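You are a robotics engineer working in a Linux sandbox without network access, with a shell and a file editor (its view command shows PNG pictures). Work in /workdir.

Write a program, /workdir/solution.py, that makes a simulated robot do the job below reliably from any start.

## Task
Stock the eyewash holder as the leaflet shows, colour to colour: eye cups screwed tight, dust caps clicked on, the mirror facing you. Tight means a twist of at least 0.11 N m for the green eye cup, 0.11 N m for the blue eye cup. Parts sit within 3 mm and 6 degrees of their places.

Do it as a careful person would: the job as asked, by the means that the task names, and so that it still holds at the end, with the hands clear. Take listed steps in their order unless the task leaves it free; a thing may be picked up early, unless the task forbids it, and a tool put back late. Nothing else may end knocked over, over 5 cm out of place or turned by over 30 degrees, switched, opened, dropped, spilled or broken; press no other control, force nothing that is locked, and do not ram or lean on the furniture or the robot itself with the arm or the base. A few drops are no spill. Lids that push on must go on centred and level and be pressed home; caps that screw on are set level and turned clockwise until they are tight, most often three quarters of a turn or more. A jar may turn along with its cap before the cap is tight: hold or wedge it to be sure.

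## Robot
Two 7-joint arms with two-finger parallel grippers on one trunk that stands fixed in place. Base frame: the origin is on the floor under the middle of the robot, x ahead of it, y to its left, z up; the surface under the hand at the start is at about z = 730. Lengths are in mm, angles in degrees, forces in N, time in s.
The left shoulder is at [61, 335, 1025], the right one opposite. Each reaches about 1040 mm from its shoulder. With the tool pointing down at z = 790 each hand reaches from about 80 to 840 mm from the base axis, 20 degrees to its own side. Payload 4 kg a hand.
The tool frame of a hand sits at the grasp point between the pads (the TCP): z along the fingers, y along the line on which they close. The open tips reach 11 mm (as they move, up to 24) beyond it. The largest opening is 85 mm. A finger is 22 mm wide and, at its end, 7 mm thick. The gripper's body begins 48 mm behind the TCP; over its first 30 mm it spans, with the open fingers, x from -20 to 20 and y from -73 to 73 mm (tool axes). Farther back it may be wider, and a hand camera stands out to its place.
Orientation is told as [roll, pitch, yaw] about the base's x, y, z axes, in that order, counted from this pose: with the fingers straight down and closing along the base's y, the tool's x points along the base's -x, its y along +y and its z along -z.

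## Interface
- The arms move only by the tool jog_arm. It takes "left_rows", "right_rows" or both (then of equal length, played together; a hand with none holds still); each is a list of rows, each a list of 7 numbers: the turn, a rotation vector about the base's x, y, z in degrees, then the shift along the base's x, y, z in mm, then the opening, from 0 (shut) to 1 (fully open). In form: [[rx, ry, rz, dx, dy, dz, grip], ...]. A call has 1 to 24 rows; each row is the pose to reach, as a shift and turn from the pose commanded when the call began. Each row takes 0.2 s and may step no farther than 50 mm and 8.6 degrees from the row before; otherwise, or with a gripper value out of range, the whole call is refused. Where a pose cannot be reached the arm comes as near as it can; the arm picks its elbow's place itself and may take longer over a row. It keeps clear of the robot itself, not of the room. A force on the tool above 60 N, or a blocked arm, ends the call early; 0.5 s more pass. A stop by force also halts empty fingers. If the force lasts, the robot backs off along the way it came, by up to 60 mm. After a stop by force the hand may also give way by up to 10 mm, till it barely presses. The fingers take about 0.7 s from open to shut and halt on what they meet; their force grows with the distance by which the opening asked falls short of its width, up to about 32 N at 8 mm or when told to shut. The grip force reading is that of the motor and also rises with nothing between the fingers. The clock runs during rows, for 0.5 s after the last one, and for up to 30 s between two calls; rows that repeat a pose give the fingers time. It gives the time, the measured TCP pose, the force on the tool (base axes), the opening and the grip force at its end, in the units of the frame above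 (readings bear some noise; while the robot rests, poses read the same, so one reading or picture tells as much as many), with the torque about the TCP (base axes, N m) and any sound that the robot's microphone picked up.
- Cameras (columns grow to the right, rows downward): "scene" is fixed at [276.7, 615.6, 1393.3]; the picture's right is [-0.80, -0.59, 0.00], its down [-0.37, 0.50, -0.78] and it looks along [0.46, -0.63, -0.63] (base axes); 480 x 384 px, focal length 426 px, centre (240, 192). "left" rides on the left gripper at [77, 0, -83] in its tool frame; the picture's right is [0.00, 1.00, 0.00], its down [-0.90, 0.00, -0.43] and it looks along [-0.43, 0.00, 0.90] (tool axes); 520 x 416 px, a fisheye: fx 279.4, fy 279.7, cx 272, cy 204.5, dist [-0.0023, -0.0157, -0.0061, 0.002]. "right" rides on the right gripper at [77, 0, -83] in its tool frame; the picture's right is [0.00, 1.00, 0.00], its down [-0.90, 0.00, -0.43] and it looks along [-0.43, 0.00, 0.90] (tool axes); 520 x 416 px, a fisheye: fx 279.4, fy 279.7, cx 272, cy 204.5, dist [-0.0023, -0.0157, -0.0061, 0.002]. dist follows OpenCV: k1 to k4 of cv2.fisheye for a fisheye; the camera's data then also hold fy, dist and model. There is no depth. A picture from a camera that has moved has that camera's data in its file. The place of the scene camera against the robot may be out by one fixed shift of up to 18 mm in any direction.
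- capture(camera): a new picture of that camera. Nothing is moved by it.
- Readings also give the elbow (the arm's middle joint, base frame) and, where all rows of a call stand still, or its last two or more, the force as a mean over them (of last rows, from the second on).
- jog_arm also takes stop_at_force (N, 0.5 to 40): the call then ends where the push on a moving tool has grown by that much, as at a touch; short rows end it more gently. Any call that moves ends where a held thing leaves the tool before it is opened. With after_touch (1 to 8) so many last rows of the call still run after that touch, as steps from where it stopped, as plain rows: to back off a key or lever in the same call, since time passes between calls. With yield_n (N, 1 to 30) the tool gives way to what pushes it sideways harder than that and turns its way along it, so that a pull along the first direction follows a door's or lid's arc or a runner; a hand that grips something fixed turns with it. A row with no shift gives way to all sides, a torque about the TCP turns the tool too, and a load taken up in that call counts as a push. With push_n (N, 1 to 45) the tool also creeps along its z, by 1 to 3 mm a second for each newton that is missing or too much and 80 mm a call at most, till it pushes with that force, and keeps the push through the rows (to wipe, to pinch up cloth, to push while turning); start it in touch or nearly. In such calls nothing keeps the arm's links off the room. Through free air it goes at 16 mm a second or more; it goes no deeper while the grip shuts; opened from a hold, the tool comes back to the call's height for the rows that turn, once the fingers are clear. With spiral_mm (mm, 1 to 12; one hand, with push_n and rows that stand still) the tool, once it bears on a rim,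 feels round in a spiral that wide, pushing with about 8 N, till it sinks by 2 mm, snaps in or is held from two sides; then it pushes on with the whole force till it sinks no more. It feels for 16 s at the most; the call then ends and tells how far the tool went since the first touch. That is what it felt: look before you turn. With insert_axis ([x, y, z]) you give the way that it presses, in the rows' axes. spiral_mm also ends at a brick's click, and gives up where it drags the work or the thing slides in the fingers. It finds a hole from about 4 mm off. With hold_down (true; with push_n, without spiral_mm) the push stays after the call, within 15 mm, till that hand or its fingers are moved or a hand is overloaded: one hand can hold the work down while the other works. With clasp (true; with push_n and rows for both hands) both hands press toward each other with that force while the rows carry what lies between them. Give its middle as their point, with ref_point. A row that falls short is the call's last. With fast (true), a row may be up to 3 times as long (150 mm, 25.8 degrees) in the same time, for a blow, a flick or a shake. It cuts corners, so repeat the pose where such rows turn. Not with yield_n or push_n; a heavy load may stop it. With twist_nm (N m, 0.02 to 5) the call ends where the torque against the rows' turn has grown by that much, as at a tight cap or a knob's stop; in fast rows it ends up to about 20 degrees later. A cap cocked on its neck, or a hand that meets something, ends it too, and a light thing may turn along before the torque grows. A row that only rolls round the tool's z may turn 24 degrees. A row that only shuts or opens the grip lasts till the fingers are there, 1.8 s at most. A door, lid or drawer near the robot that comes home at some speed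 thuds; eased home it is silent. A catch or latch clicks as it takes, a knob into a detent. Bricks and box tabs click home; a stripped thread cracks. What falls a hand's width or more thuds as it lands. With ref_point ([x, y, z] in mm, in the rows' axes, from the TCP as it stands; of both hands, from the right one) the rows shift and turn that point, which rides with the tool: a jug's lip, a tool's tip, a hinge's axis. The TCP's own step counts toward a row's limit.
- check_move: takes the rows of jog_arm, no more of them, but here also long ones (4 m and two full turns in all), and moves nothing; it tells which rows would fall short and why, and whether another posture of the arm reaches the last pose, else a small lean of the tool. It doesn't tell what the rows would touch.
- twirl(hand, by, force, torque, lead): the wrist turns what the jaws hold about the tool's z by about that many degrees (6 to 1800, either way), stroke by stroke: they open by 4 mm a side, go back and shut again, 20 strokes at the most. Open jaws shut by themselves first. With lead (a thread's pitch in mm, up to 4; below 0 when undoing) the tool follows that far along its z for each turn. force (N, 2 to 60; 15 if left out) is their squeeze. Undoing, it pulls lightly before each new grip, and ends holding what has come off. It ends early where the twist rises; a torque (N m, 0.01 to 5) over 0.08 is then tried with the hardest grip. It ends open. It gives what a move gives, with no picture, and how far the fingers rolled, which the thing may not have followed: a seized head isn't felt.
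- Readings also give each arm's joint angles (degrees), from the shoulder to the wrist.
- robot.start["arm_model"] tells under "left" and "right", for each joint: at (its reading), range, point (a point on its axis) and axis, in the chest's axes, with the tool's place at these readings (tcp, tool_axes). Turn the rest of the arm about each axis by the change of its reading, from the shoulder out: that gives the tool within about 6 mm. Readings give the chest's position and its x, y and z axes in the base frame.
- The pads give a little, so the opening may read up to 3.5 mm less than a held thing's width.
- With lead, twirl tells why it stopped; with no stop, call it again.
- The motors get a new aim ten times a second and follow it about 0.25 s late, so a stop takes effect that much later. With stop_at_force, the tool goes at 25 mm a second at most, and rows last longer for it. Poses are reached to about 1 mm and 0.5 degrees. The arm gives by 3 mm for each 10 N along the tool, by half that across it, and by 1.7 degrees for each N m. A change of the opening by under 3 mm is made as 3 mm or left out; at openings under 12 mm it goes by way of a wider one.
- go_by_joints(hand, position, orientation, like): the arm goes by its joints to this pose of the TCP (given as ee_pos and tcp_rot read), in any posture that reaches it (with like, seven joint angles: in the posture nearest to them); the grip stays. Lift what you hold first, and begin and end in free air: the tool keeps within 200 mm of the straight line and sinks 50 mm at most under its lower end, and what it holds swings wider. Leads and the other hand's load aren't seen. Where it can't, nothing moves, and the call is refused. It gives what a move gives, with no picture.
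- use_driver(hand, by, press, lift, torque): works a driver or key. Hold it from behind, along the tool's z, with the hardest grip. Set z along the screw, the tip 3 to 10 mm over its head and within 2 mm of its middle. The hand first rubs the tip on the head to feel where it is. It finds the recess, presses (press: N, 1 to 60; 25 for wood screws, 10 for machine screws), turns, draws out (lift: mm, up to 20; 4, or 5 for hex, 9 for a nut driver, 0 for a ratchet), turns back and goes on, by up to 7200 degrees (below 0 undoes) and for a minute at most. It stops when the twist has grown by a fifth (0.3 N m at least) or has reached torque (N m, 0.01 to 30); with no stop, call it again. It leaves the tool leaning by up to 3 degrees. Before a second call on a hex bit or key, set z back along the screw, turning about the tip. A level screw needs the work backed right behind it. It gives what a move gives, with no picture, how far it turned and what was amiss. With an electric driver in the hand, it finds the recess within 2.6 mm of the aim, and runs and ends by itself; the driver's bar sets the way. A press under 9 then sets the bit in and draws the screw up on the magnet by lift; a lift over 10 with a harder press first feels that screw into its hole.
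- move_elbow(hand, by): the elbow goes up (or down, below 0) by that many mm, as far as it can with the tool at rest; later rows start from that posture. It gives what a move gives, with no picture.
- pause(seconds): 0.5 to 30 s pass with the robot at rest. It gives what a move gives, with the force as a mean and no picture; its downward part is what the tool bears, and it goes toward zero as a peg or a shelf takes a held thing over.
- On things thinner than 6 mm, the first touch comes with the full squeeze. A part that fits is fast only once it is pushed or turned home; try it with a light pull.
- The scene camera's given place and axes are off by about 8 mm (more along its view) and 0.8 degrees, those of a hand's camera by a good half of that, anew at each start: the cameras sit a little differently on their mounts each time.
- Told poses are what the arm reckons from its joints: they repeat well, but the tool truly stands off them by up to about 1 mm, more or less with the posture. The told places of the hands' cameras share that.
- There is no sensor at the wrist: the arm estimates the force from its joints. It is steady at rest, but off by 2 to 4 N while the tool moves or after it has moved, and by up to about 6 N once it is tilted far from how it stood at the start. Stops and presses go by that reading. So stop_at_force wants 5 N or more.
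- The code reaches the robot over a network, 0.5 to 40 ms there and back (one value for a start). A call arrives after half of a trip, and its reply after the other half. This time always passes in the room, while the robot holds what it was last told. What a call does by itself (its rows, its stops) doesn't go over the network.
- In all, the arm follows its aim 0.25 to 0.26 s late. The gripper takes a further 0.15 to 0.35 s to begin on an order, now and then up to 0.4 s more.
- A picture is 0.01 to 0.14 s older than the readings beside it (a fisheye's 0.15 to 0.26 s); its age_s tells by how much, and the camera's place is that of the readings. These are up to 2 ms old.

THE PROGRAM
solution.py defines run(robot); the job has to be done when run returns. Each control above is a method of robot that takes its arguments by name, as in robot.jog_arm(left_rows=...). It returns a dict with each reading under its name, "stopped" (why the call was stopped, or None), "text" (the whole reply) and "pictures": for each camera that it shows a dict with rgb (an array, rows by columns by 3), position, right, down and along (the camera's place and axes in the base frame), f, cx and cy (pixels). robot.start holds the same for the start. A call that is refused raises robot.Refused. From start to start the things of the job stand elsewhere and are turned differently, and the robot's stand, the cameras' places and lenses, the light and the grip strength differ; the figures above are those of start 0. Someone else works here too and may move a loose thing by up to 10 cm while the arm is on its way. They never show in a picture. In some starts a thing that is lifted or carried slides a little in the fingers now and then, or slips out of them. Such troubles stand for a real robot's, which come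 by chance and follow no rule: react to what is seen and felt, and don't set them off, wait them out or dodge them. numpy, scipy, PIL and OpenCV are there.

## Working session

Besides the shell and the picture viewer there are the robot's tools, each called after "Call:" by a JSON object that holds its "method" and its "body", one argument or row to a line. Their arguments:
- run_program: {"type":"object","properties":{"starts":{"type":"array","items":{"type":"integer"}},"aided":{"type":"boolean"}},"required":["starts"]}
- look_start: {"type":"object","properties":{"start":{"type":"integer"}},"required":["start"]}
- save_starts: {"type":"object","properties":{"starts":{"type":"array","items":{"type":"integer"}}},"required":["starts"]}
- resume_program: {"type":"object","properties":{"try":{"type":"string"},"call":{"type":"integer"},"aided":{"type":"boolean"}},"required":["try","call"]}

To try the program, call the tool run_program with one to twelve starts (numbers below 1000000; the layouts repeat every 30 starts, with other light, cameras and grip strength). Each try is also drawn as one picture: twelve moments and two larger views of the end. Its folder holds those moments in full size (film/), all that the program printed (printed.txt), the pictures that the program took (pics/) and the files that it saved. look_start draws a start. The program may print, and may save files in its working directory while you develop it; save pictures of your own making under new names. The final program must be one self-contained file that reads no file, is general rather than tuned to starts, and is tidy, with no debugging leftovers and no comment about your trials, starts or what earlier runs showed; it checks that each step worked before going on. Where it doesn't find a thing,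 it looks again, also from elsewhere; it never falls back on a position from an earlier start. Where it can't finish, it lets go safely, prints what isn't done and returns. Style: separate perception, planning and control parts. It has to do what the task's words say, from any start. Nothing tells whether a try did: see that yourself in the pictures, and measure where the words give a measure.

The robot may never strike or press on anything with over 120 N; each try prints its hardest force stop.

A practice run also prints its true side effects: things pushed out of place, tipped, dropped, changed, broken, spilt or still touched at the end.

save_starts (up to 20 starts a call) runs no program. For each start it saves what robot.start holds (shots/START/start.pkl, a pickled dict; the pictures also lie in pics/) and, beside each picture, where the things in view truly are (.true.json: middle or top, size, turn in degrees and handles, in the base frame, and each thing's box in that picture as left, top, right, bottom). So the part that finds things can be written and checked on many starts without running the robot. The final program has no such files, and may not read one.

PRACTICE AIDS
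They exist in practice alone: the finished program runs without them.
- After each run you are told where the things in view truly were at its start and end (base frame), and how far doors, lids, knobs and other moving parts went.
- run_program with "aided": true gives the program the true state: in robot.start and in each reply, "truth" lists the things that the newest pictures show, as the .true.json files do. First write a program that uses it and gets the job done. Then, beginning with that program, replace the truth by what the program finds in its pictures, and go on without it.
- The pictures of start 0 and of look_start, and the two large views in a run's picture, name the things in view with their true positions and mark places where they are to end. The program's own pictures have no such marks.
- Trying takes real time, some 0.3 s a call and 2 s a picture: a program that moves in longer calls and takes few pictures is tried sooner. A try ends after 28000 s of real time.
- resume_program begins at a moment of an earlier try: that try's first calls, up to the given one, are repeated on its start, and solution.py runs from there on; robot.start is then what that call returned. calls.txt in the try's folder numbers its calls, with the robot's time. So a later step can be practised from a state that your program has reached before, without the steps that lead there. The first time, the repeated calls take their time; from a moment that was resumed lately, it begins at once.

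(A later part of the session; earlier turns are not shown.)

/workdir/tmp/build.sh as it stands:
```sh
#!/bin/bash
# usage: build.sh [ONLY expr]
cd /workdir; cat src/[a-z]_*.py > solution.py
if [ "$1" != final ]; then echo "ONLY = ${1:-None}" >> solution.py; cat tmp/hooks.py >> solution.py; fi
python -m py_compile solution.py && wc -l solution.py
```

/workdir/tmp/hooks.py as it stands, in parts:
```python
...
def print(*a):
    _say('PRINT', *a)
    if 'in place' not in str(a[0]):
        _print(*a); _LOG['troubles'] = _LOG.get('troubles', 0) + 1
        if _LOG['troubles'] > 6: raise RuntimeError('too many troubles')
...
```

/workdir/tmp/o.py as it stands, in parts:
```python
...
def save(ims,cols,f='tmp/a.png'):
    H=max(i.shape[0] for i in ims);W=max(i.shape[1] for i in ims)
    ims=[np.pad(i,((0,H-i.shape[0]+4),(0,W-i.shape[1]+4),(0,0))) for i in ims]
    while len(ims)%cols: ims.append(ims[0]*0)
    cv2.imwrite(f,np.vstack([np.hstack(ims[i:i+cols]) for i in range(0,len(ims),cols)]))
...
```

View /workdir/tmp/a.png

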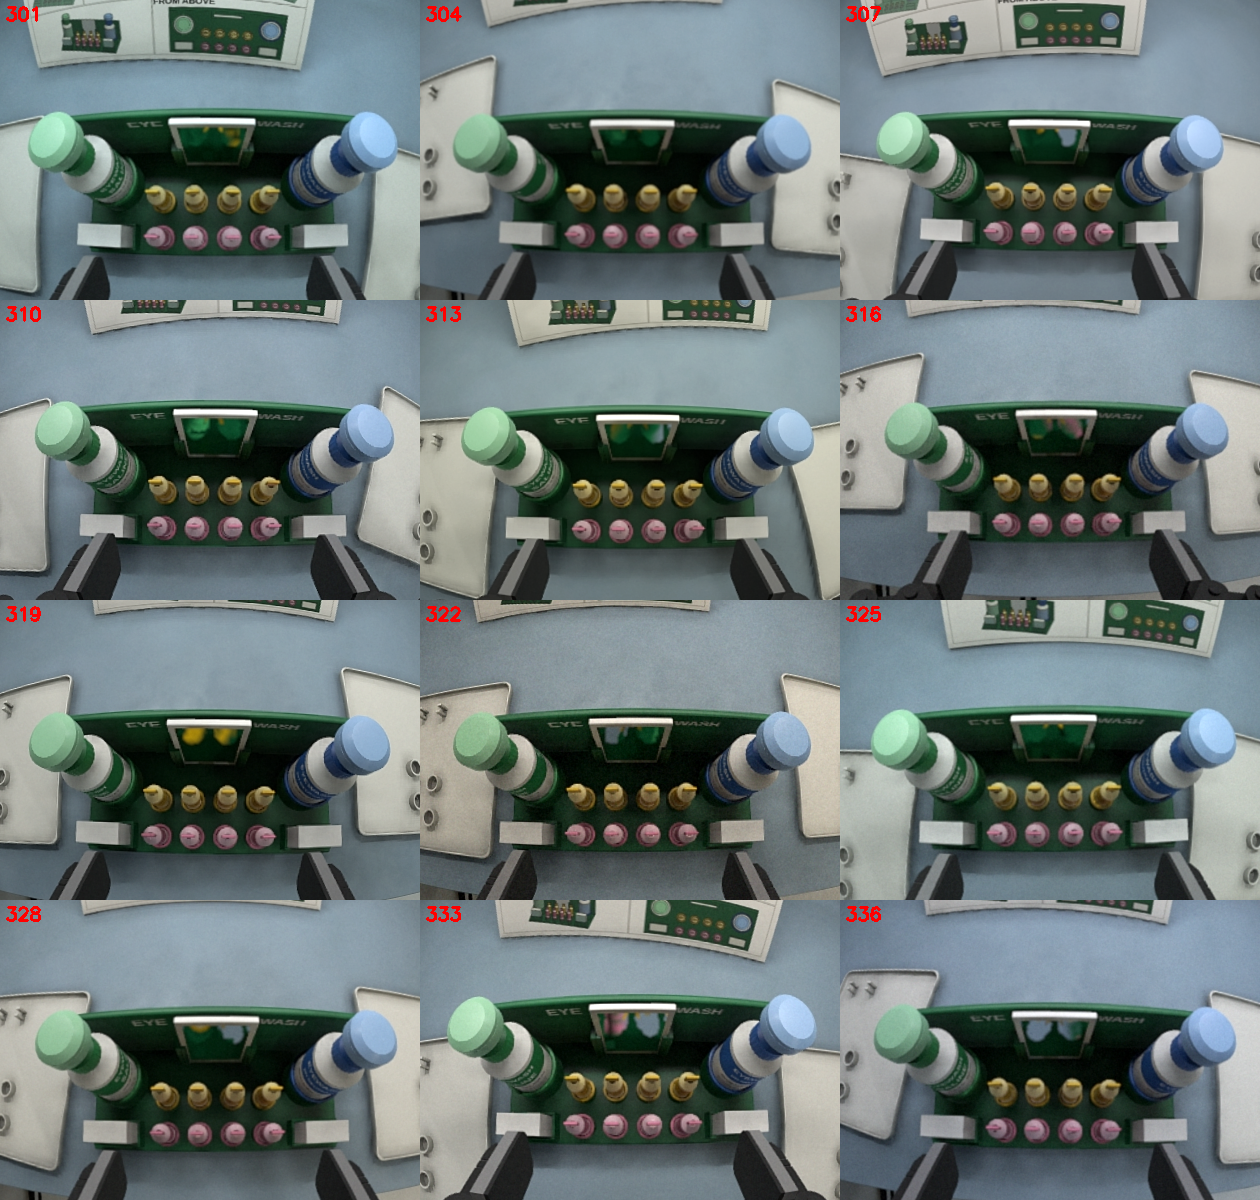

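```bash
cd /workdir && ls runs/030_start307/pics/*.png | sed 's/.*\///' | sort -n | sed -n 44,72p | tr '\n' ' '; echo; ls runs/030_start316/pics/*.png | sed 's/.*\///' | sort -n | sed -n 1,22p | tr '\n' ' '; sed -n 1,60p runs/030_start316/calls.txt | tr '\n' ';'; echo; sed -n 250,320p runs/030_start307/calls.txt | tr '\n' ';'; cat runs/030_start307/pics/723_left.json
```

```text
302_left.png 305_left.png 316_left.png 326_left.png 335_left.png 346_left.png 364_left.png 367_left.png 370_left.png 373_right.png 376_right.png 379_right.png 382_left.png 387_left.png 398_left.png 401_left.png 411_left.png 420_left.png 424_right.png 427_right.png 431_right.png 440_right.png 443_right.png 448_right.png 453_right.png 457_right.png 461_right.png 467_right.png 470_right.png 
000_left.png 000_right.png 000_scene.png 007_left.png 012_left.png 016_left.png 019_right.png 023_right.png 026_right.png 030_left.png 036_left.png 041_left.png 044_left.png 048_right.png 051_right.png 055_right.png 059_left.png 072_left.png 075_left.png 080_left.png 088_left.png 092_left.png 1 8.8 s go_by_joints;2 17.4 s go_by_joints;3 19.7 s jog_arm;4 20.7 s pause;5 20.7 s capture;6 23.4 s jog_arm;7 25.1 s jog_arm;8 26.1 s pause;9 26.1 s capture;10 27.9 s jog_arm;11 28.9 s pause;12 28.9 s capture;13 31.2 s jog_arm;14 32.2 s pause;15 32.2 s capture;16 34.1 s jog_arm;17 35.1 s pause;18 35.1 s capture;19 36.8 s jog_arm;20 37.8 s pause;21 37.8 s capture;22 49.5 s jog_arm;23 50.5 s pause;24 50.5 s capture;25 53.2 s jog_arm;26 55.7 s jog_arm;27 58.0 s jog_arm;28 59.0 s pause;29 59.0 s capture;30 60.9 s jog_arm;31 61.8 s jog_arm;32 62.8 s pause;33 62.9 s capture;34 64.7 s jog_arm;35 65.7 s pause;36 65.7 s capture;37 67.9 s jog_arm;38 68.9 s pause;39 68.9 s capture;40 70.8 s jog_arm;41 71.8 s pause;42 71.8 s capture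;43 73.5 s jog_arm;44 74.5 s pause;45 74.5 s capture;46 79.2 s jog_arm;47 80.2 s pause;48 80.2 s capture;49 81.2 s jog_arm;50 83.3 s jog_arm;51 84.6 s jog_arm;52 87.9 s jog_arm;53 89.2 s jog_arm;54 90.8 s jog_arm;55 91.7 s jog_arm;56 95.0 s jog_arm;57 96.0 s pause;58 96.0 s capture;59 99.2 s jog_arm;60 100.2 s pause;
250 471.9 s capture;251 474.1 s jog_arm;252 475.0 s jog_arm;253 478.3 s jog_arm;254 479.3 s pause;255 479.3 s capture;256 480.8 s jog_arm;257 482.1 s jog_arm;258 483.1 s pause;259 483.1 s capture;260 484.0 s jog_arm;261 484.9 s jog_arm;262 485.8 s jog_arm;263 486.7 s jog_arm;264 488.0 s jog_arm;265 489.6 s jog_arm;266 493.8 s jog_arm;267 494.8 s pause;268 494.8 s capture;269 496.8 s jog_arm;270 497.8 s pause;271 497.8 s capture;272 498.9 s jog_arm;273 499.8 s jog_arm;274 500.7 s jog_arm;275 501.6 s jog_arm;276 502.5 s jog_arm;277 503.9 s jog_arm;278 505.0 s jog_arm;279 507.1 s jog_arm;280 508.1 s pause;281 508.1 s capture;282 509.2 s jog_arm;283 510.1 s jog_arm;284 511.0 s jog_arm;285 511.9 s jog_arm;286 512.8 s jog_arm;287 514.2 s jog_arm;288 515.3 s jog_arm;289 517.4 s jog_arm;290 518.5 s pause;291 518.5 s capture;292 519.5 s jog_arm;293 520.4 s jog_arm;294 521.3 s jog_arm;295 522.2 s jog_arm;296 523.7 s jog_arm;297 524.8 s jog_arm;298 527.0 s jog_arm;299 528.0 s pause;300 528.0 s capture;301 529.0 s jog_arm;302 529.9 s jog_arm;303 530.8 s jog_arm;304 531.7 s jog_arm;305 532.6 s jog_arm;306 534.1 s jog_arm;307 535.2 s jog_arm;308 537.4 s jog_arm;309 538.4 s pause;310 538.4 s capture;311 539.4 s jog_arm;312 540.3 s jog_arm;313 541.9 s jog_arm;314 543.0 s jog_arm;315 545.3 s jog_arm;316 549.4 s jog_arm;317 550.3 s jog_arm;318 551.2 s jog_arm;319 552.1 s jog_arm;320 553.0 s jog_arm;{"position": [525.7, -62.3, 1067.3], "right": [0.0012, -1.0, 0.0003], "down":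 [-0.9862, -0.0012, -0.1656], "along": [0.1656, -0.0001, -0.9862], "f": 279.4, "cx": 272.0, "cy": 204.5, "fy": 279.7, "dist": [-0.0023, -0.0157, -0.0061, 0.002], "model": "fisheye", "age_s": 0.206}
```

```bash
cd /workdir && cat > tmp/pics.py <<'E'
import sys,glob,numpy as np,cv2
from PIL import Image
d=glob.glob(f'/workdir/runs/{sys.argv[1]}*')[0];ims=[]
for n in sys.argv[2:]:
    p=glob.glob(d+f'/pics/{int(n):03d}_*.png')[0]
    im=np.array(Image.open(p).convert('RGB')).astype(float)
    im=np.clip(im*min(2.2,220/np.percentile(im,97)),0,255).astype('uint8').copy()
    cv2.putText(im,n,(5,20),0,.6,(255,0,0),2);ims.append(im)
while len(ims)%3: ims.append(ims[0]*0)
Image.fromarray(np.vstack([np.hstack(ims[i:i+3]) for i in range(0,len(ims),3)])).save('/workdir/tmp/a.png')
E
ls runs/030_start307/pics/*.png | sed 's/.*\///' | sort -n | sed -n 38,46p | tr '\n' ' '; python tmp/pics.py 030_start316 30 36 59; cp tmp/a.png tmp/b.png;  python tmp/pics.py 030_start307 $(ls runs/030_start307/pics/*.png | sed 's/.*\///;s/_.*//' | sort -n | sed -n '42,46p;56,59p')
```

```text
249_right.png 258_right.png 261_right.png 283_right.png 288_left.png 293_left.png 302_left.png 305_left.png 316_left.png 
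```

View /workdir/tmp/a.png

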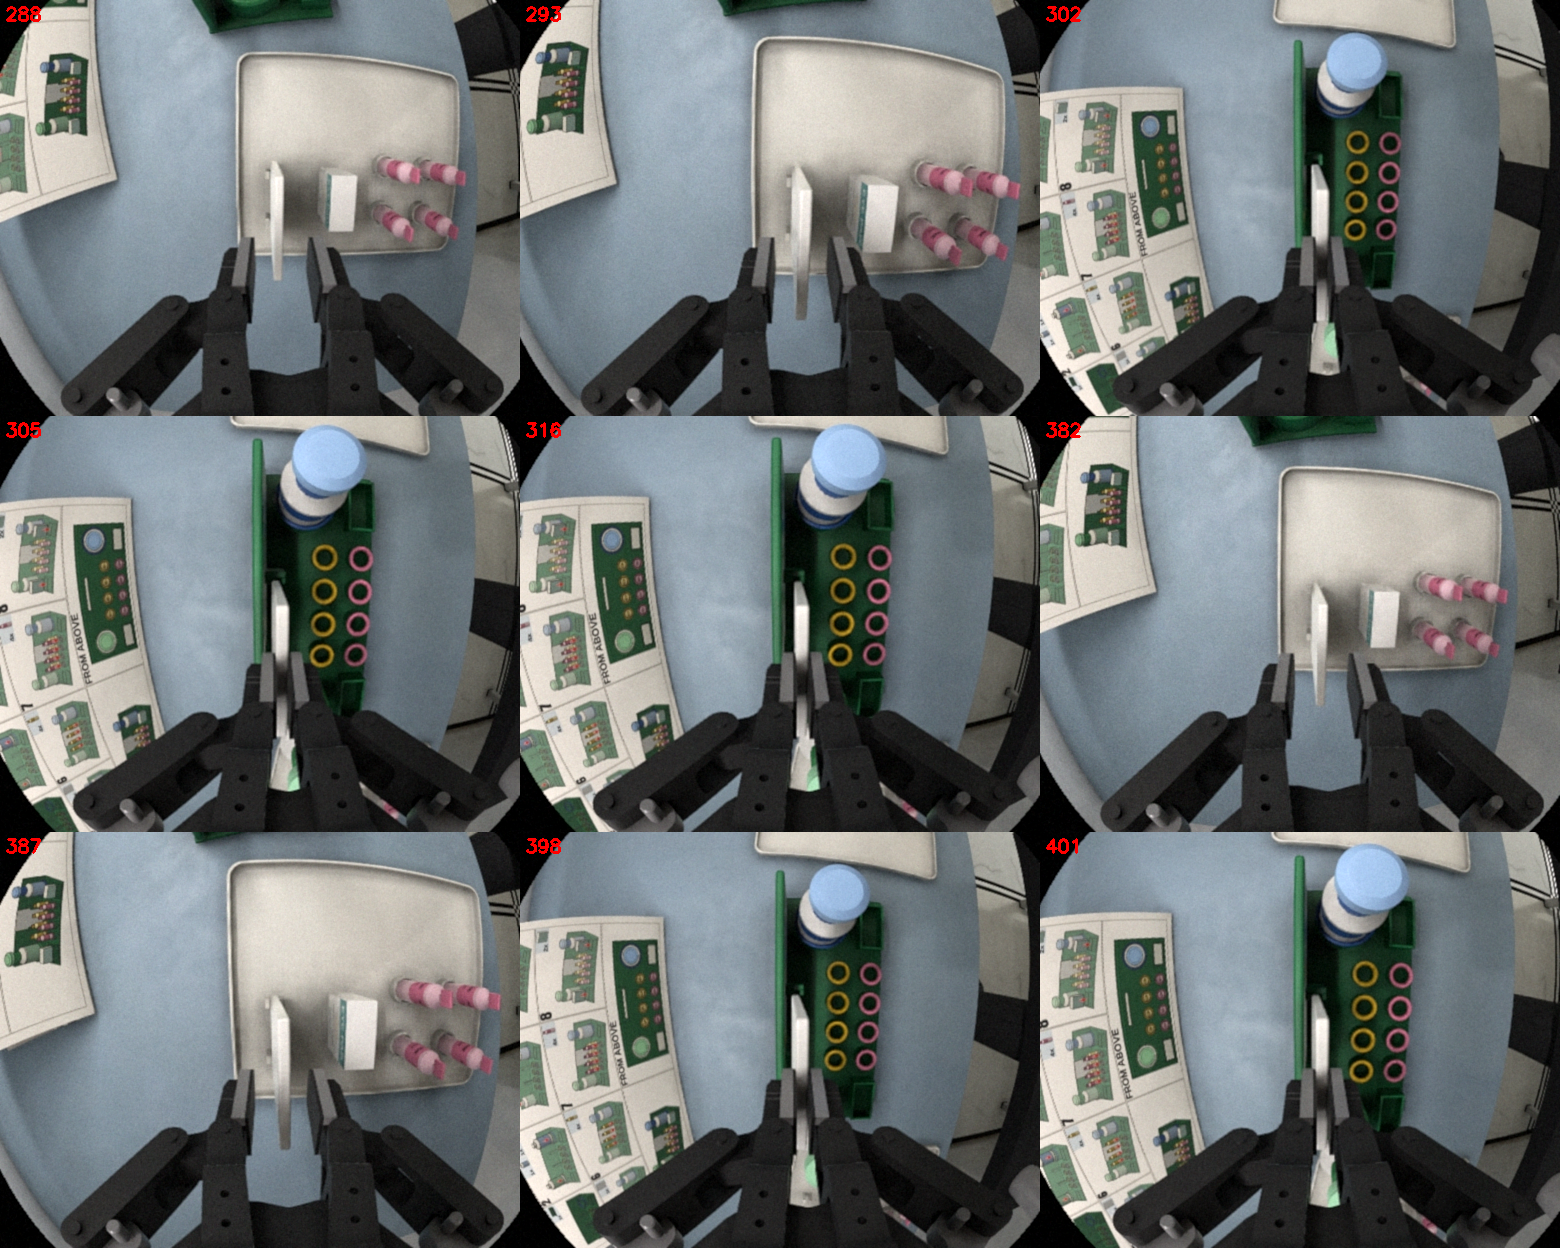

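View /workdir/tmp/b.png

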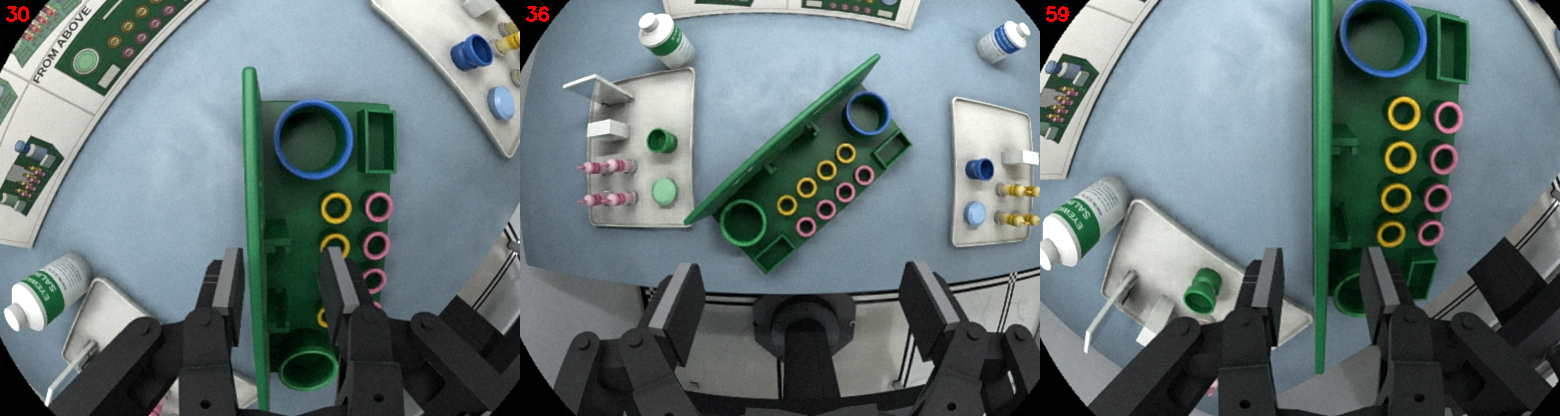

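```bash
cd /workdir && tmp/build.sh "range(7)"
```

```text
1991 solution.py
```

Call:
{"method": "run_program", "body": {
  "starts": [307],
  "aided": true
}}

```text
start 307: the program ran to its end; ended at 556 s after 312 calls; force stops 0; side effects: none; picture: runs/031_start307/film.png
truly, at the start (base frame, mm): eyewash holder middle [592.0, 25.0, 786.0], turned -179.0 degrees; green eyewash bottle middle [715.0, 176.0, 795.0], turned 56.0 degrees; pink pod middle [441.0, 264.0, 775.0], turned -99.0 degrees; pink pod middle [449.0, 313.0, 775.0], turned -99.0 degrees; pink pod middle [490.0, 255.0, 775.0], turned -99.0 degrees; pink pod middle [499.0, 305.0, 775.0], turned -99.0 degrees; eye pad pack middle [552.0, 274.0, 765.0], turned -99.0 degrees; blue eyewash bottle middle [797.0, -260.0, 795.0], turned -175.0 degrees; yellow pod middle [469.0, -371.0, 775.0], turned -95.0 degrees; yellow pod middle [465.0, -421.0, 775.0], turned -95.0 degrees; yellow pod middle [519.0, -375.0, 775.0], turned -95.0 degrees; yellow pod middle [515.0, -425.0, 775.0], turned -95.0 degrees; eye pad pack middle [575.0, -408.0, 765.0], turned -95.0 degrees; mirror middle [609.0, 269.0, 793.0], turned -99.0 degrees; green eye cup middle [510.0, 181.0, 755.0], turned -99.0 degrees; green dust cap middle [438.0, 197.0, 743.0], turned -99.0 degrees
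truly, at the end (base frame, mm): eyewash holder middle [584.0, -63.0, 786.0], turned -90.0 degrees; green eyewash bottle middle [599.0, 50.0, 803.0], turned 57.0 degrees; pink pod middle [440.0, 263.0, 775.0], turned -99.0 degrees; pink pod middle [448.0, 313.0, 775.0], turned -99.0 degrees; pink pod middle [490.0, 255.0, 775.0], turned -99.0 degrees; pink pod middle [498.0, 305.0, 775.0], turned -99.0 degrees; eye pad pack middle [551.0, 274.0, 765.0], turned -99.0 degrees; blue eyewash bottle middle [600.0, -175.0, 803.0], turned 156.0 degrees; yellow pod middle [469.0, -371.0, 775.0], turned -95.0 degrees; yellow pod middle [465.0, -421.0, 775.0], turned -95.0 degrees; yellow pod middle [519.0, -375.0, 775.0], turned -95.0 degrees; yellow pod middle [515.0, -425.0, 775.0], turned -95.0 degrees; eye pad pack middle [575.0, -408.0, 765.0], turned -95.0 degrees; mirror middle [628.0, -62.0, 797.0], turned -90.0 degrees; green eye cup middle [599.0, 50.0, 875.0], turned -89.0 degrees; green dust cap middle [599.0, 50.0, 896.0], turned -108.0 degrees
The holder is stocked.
time 556.0 cpu 22
```

```bash
cd /workdir && grep -n "choose mirror" runs/031_start307/log.txt; sed -n '/choose mirror/,$p' runs/031_start307/log.txt | cut -c1-200 | head -70
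```

```text
154:[275 t=505 v40] choose mirror [606.4 269.5 734. ] Transfer(hand='left', pitch=12, take=0, put=0, cost=11.06406607314635)
[275 t=505 v40] choose mirror [606.4 269.5 734. ] Transfer(hand='left', pitch=12, take=0, put=0, cost=11.06406607314635)
[279 t=512 v41]   follow mirror True score 0.55 sight 1.00 [608.4 269.2 734. ] d [ 2.  -0.3] yaw -97.8
[281 t=514 v41]   feel left False target [608.9 273.  866.2] at [608.3 272.5 865.5] F [-0.2, -0.9, 0.7]
[284 t=516 v42]   bring miss [ 0.2 -0. ] cmd-meas [ 0.8  0.5 -0. ]
[285 t=518 v42]   grip left 0.0 -> 6.0
[289 t=524 v43]   TRUE mirror off(tool) [-0.6 -1.3 -0.5] dz 0.4 tilt 1 w 6.0
[289 t=524 v43]   follow holder True score 0.54 sight 0.76 [583.7 -61.6 730. ] d [1.4 0.9] yaw -89.8
[289 t=524 v43]   inhand True
[292 t=528 v44]   TRUE mirror off(tool) [-0.6 -1.  -0.7] dz 0.5 tilt 1 w 6.0
[292 t=528 v44]   follow holder True score 0.60 sight 0.71 [583.3 -61.7 730. ] d [-0.4 -0.1] yaw -89.7
[292 t=528 v44]   inhand True
[297 t=532 v44]   bring miss [-0.2  0.7] cmd-meas [0.1 0.6 0.9]
[298 t=536 v44]   feel left True target [628.6 -57.5 864.2] at [628.5 -58.7 869.8] F [0.1, -1.5, -0.3]
[299 t=537 v44]   grip left 18 -> 18.0
[302 t=540 v45]   follow holder True score 0.59 sight 0.68 [583.3 -61.3 730. ] d [0.  0.4] yaw -89.8
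[302 t=540 v45]   follow mirror True score 0.85 sight 0.94 [628.3 -60.9 738. ] d [0.  0.2] yaw -89.6
[302 t=540 v45] PRINT The mirror is in place.
[305 t=544 v46]   follow holder True score 0.62 sight 0.80 [583.3 -61.7 730. ] d [ 0.1 -0.4] yaw -89.7
[310 t=552 v47]   follow holder True score 0.66 sight 0.82 [582.6 -63.  730. ] d [-0.8 -1.3] yaw -89.8
[310 t=552 v47]   inspect green bottle score 0.47 sight 0.67 False
[310 t=552 v47]   inspect blue bottle score 0.43 sight 0.68 False
[310 t=552 v47]   inspect green eye cup score 0.98 sight 0.18 False
[310 t=552 v47]   inspect blue eye cup score 0.74 sight 0.21 False
[310 t=552 v47]   inspect green dust cap score 0.66 sight 1.00 False
[310 t=552 v47]   inspect blue dust cap score 0.68 sight 1.00 False
[310 t=552 v47]   inspect mirror score 0.48 sight 0.92 False
[312 t=556 v47] PRINT The holder is stocked.
```

```bash
cd /workdir && for f in runs/02[789]_*/log.txt runs/031*/log.txt; do echo "$(basename $(dirname $f)) tries=$(sed -n '/choose mirror/,/mirror is in place/p' $f | grep -c 'feel.*True') $(sed -n '/choose mirror/,/mirror is in place/p' $f | grep 'TRUE mirror' | head -2 | tail -1 | cut -c18-90) $(grep 'choose mirror' $f | head -1 | sed 's/.*Transfer//' | cut -c1-45)"; done
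```

```text
027_start13 tries=1  TRUE mirror off(tool) [-1.6 -1.3 -0.3] dz -0.0 tilt 1 w 6.0 (hand='left', pitch=12, take=0, put=0, cost=1
027_start14 tries=1  TRUE mirror off(tool) [ 0.3 -1.2  0.6] dz -0.6 tilt 1 w 6.0 (hand='left', pitch=0, take=0, put=0, cost=10
027_start22 tries=1  TRUE mirror off(tool) [ 1.2 -1.1 -0.5] dz 0.5 tilt 1 w 6.0 (hand='left', pitch=0, take=0, put=0, cost=10
027_start23 tries=1  TRUE mirror off(tool) [-0.1 -0.4 -0.3] dz 0.3 tilt 0 w 6.0 (hand='left', pitch=0, take=0, put=0, cost=10
027_start24 tries=1  TRUE mirror off(tool) [-0.1 -0.8  0.4] dz -0.4 tilt 1 w 6.1 (hand='left', pitch=0, take=0, put=0, cost=10
027_start9 tries=0  TRUE mirror off(tool) [-0.6 -0.2 -0.6] dz 0.6 tilt 0 w 5.9 (hand='left', pitch=0, take=0, put=0, cost=10
028_start13 tries=1  TRUE mirror off(tool) [-2.  -0.2  0.1] dz -0.5 tilt 1 w 6.0 (hand='left', pitch=12, take=0, put=0, cost=1
028_start22 tries=1  TRUE mirror off(tool) [ 1.2 -0.5  0.4] dz -0.4 tilt 1 w 6.0 (hand='left', pitch=0, take=0, put=0, cost=10
028_start23 tries=1  TRUE mirror off(tool) [-0.5 -0.8  0.3] dz -0.3 tilt 1 w 6.0 (hand='left', pitch=0, take=0, put=0, cost=10
028_start24 tries=1  TRUE mirror off(tool) [-0.7 -0.   0.5] dz -0.5 tilt 0 w 6.1 (hand='left', pitch=0, take=0, put=0, cost=10
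028_start26 tries=1  TRUE mirror off(tool) [-0.2 -0.1  0.4] dz -0.4 tilt 0 w 6.0 (hand='left', pitch=0, take=0, put=0, cost=10
028_start27 tries=1  TRUE mirror off(tool) [ 1.1 -0.4 -0.3] dz 0.3 tilt 1 w 6.0 (hand='left', pitch=0, take=0, put=0, cost=10
028_start29 tries=1  TRUE mirror off(tool) [-1.7 -0.8  0.1] dz -0.1 tilt 0 w 6.0 (hand='left', pitch=0, take=0, put=0, cost=np
029_start120 tries=2  TRUE mirror off(tool) [0.  0.1 0.6] dz -0.6 tilt 0 w 5.9 (hand='left', pitch=0, take=0, put=0, cost=10
029_start121 tries=1  TRUE mirror off(tool) [-0.3 -1.3 -0.1] dz 0.1 tilt 1 w 5.9 (hand='left', pitch=0, take=0, put=0, cost=10
029_start122 tries=1  TRUE mirror off(tool) [-0.3 -0.3 -0.3] dz 0.3 tilt 1 w 5.9 (hand='left', pitch=0, take=0, put=0, cost=10
029_start123 tries=1  TRUE mirror off(tool) [ 0.8 -0.   0.5] dz -0.5 tilt 1 w 6.0 (hand='left', pitch=0, take=0, put=0, cost=10
029_start124 tries=1  TRUE mirror off(tool) [-0.5  2.  -0.6] dz 0.5 tilt 1 w 6.0 (hand='left', pitch=12, take=0, put=0, cost=1
029_start125 tries=1  TRUE mirror off(tool) [ 0.7 -0.8 -0.1] dz 0.1 tilt 0 w 6.0 (hand='left', pitch=0, take=0, put=0, cost=10
029_start126 tries=1  TRUE mirror off(tool) [-0.1 -0.4 -0.4] dz 0.4 tilt 1 w 6.1 (hand='left', pitch=0, take=0, put=0, cost=10
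029_start127 tries=1  TRUE mirror off(tool) [-2.2 -0.8 -0.3] dz -0.2 tilt 1 w 6.0 (hand='left', pitch=12, take=0, put=0, cost=1
029_start128 tries=1  TRUE mirror off(tool) [ 0.1 -0.1  4.1] dz -4.1 tilt 0 w 6.1 (hand='left', pitch=0, take=0, put=0, cost=10
029_start130 tries=1  TRUE mirror off(tool) [-0.   0.4 -0.5] dz 0.5 tilt 1 w 6.1 (hand='left', pitch=0, take=0, put=0, cost=10
029_start131 tries=0  TRUE mirror off(tool) [-0.1  0.7  0. ] dz -0.0 tilt 1 w 6.1 (hand='left', pitch=0, take=0, put=0, cost=10
029_start132 tries=1  TRUE mirror off(tool) [ 0.  -0.7 -0.3] dz 0.3 tilt 1 w 6.1 (hand='left', pitch=12, take=0, put=0, cost=1
031_start307 tries=1  TRUE mirror off(tool) [-0.6 -1.  -0.7] dz 0.5 tilt 1 w 6.0 (hand='left', pitch=12, take=0, put=0, cost=1
```

```bash
cd /workdir && python - <<'E'
import numpy as np,cv2,json
from PIL import Image
d='runs/030_start307/pics/';ims=[]
for n in (302,305,316,346,398,401):
    im=np.array(Image.open(d+f'{n}_left.png').convert('RGB')).astype(float)
    im=cv2.resize(np.clip(im*2.0,0,255).astype('uint8')[130:390,245:325],None,fx=3.2,fy=3.2,interpolation=cv2.INTER_CUBIC)
    cv2.putText(im,str(n),(5,20),0,.6,(255,0,0),2);ims.append(im)
    print(n,json.load(open(d+f'{n}_left.json'))['position'],json.load(open(d+f'{n}_left.json'))['along'])
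Image.fromarray(np.hstack(ims)).save('tmp/a.png')
for n in (288,293,326,335,382,387,411): print(n,json.load(open(d+f'{n}_left.json'))['position'],json.load(open(d+f'{n}_left.json'))['right'])
E
```

```text
302 [623.9, -113.2, 1079.3] [0.0062, 0.2239, -0.9746]
305 [625.6, -111.8, 1041.1] [0.0064, 0.2239, -0.9746]
316 [626.0, -112.7, 1040.2] [-0.0014, 0.2293, -0.9734]
346 [626.9, -112.7, 1041.8] [0.002, 0.2274, -0.9738]
398 [626.4, -113.9, 1080.1] [0.0009, 0.2321, -0.9727]
401 [627.1, -114.6, 1042.2] [0.0011, 0.2318, -0.9728]
288 [596.8, 217.2, 1008.2] [-0.9874, 0.1581, -0.0043]
293 [599.0, 216.8, 963.9] [-0.9896, 0.1441, -0.0038]
326 [625.1, -113.9, 1040.9] [-1.0, 0.0055, -0.0047]
335 [626.3, -113.0, 1041.7] [-1.0, 0.0042, -0.0011]
382 [599.0, 215.8, 1007.1] [-0.99, 0.1412, 0.0004]
387 [597.3, 226.3, 963.9] [-0.9832, 0.1826, -0.004]
411 [626.8, -113.3, 1041.9] [-1.0, 0.0073, -0.0038]
```

View /workdir/tmp/a.png

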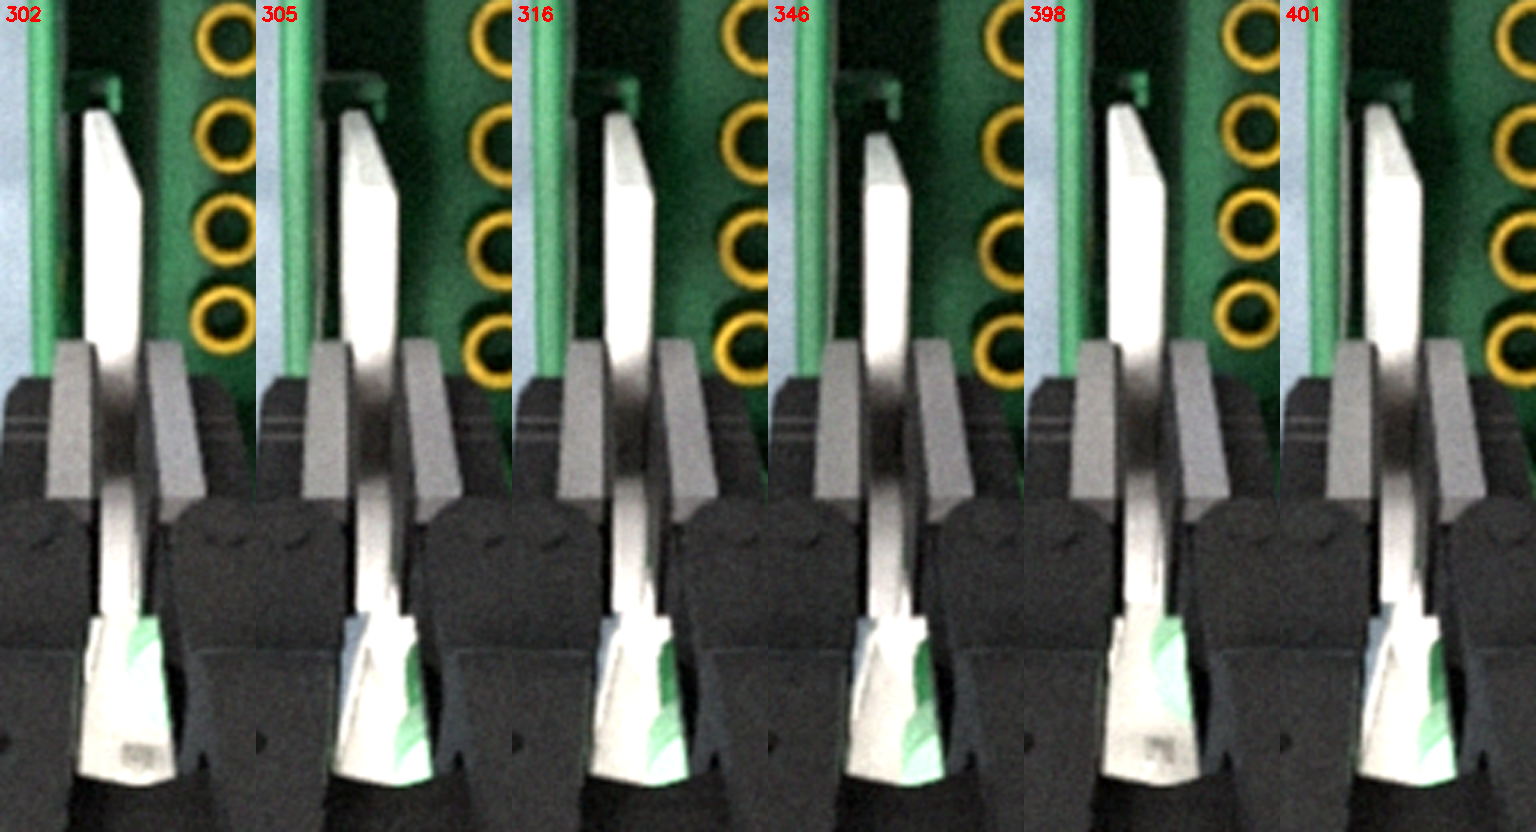

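```bash
cd /workdir && tmp/build.sh final && cmp solution.py runs/030_start301/solution.py && echo same
```

```text
1916 solution.py
same
```

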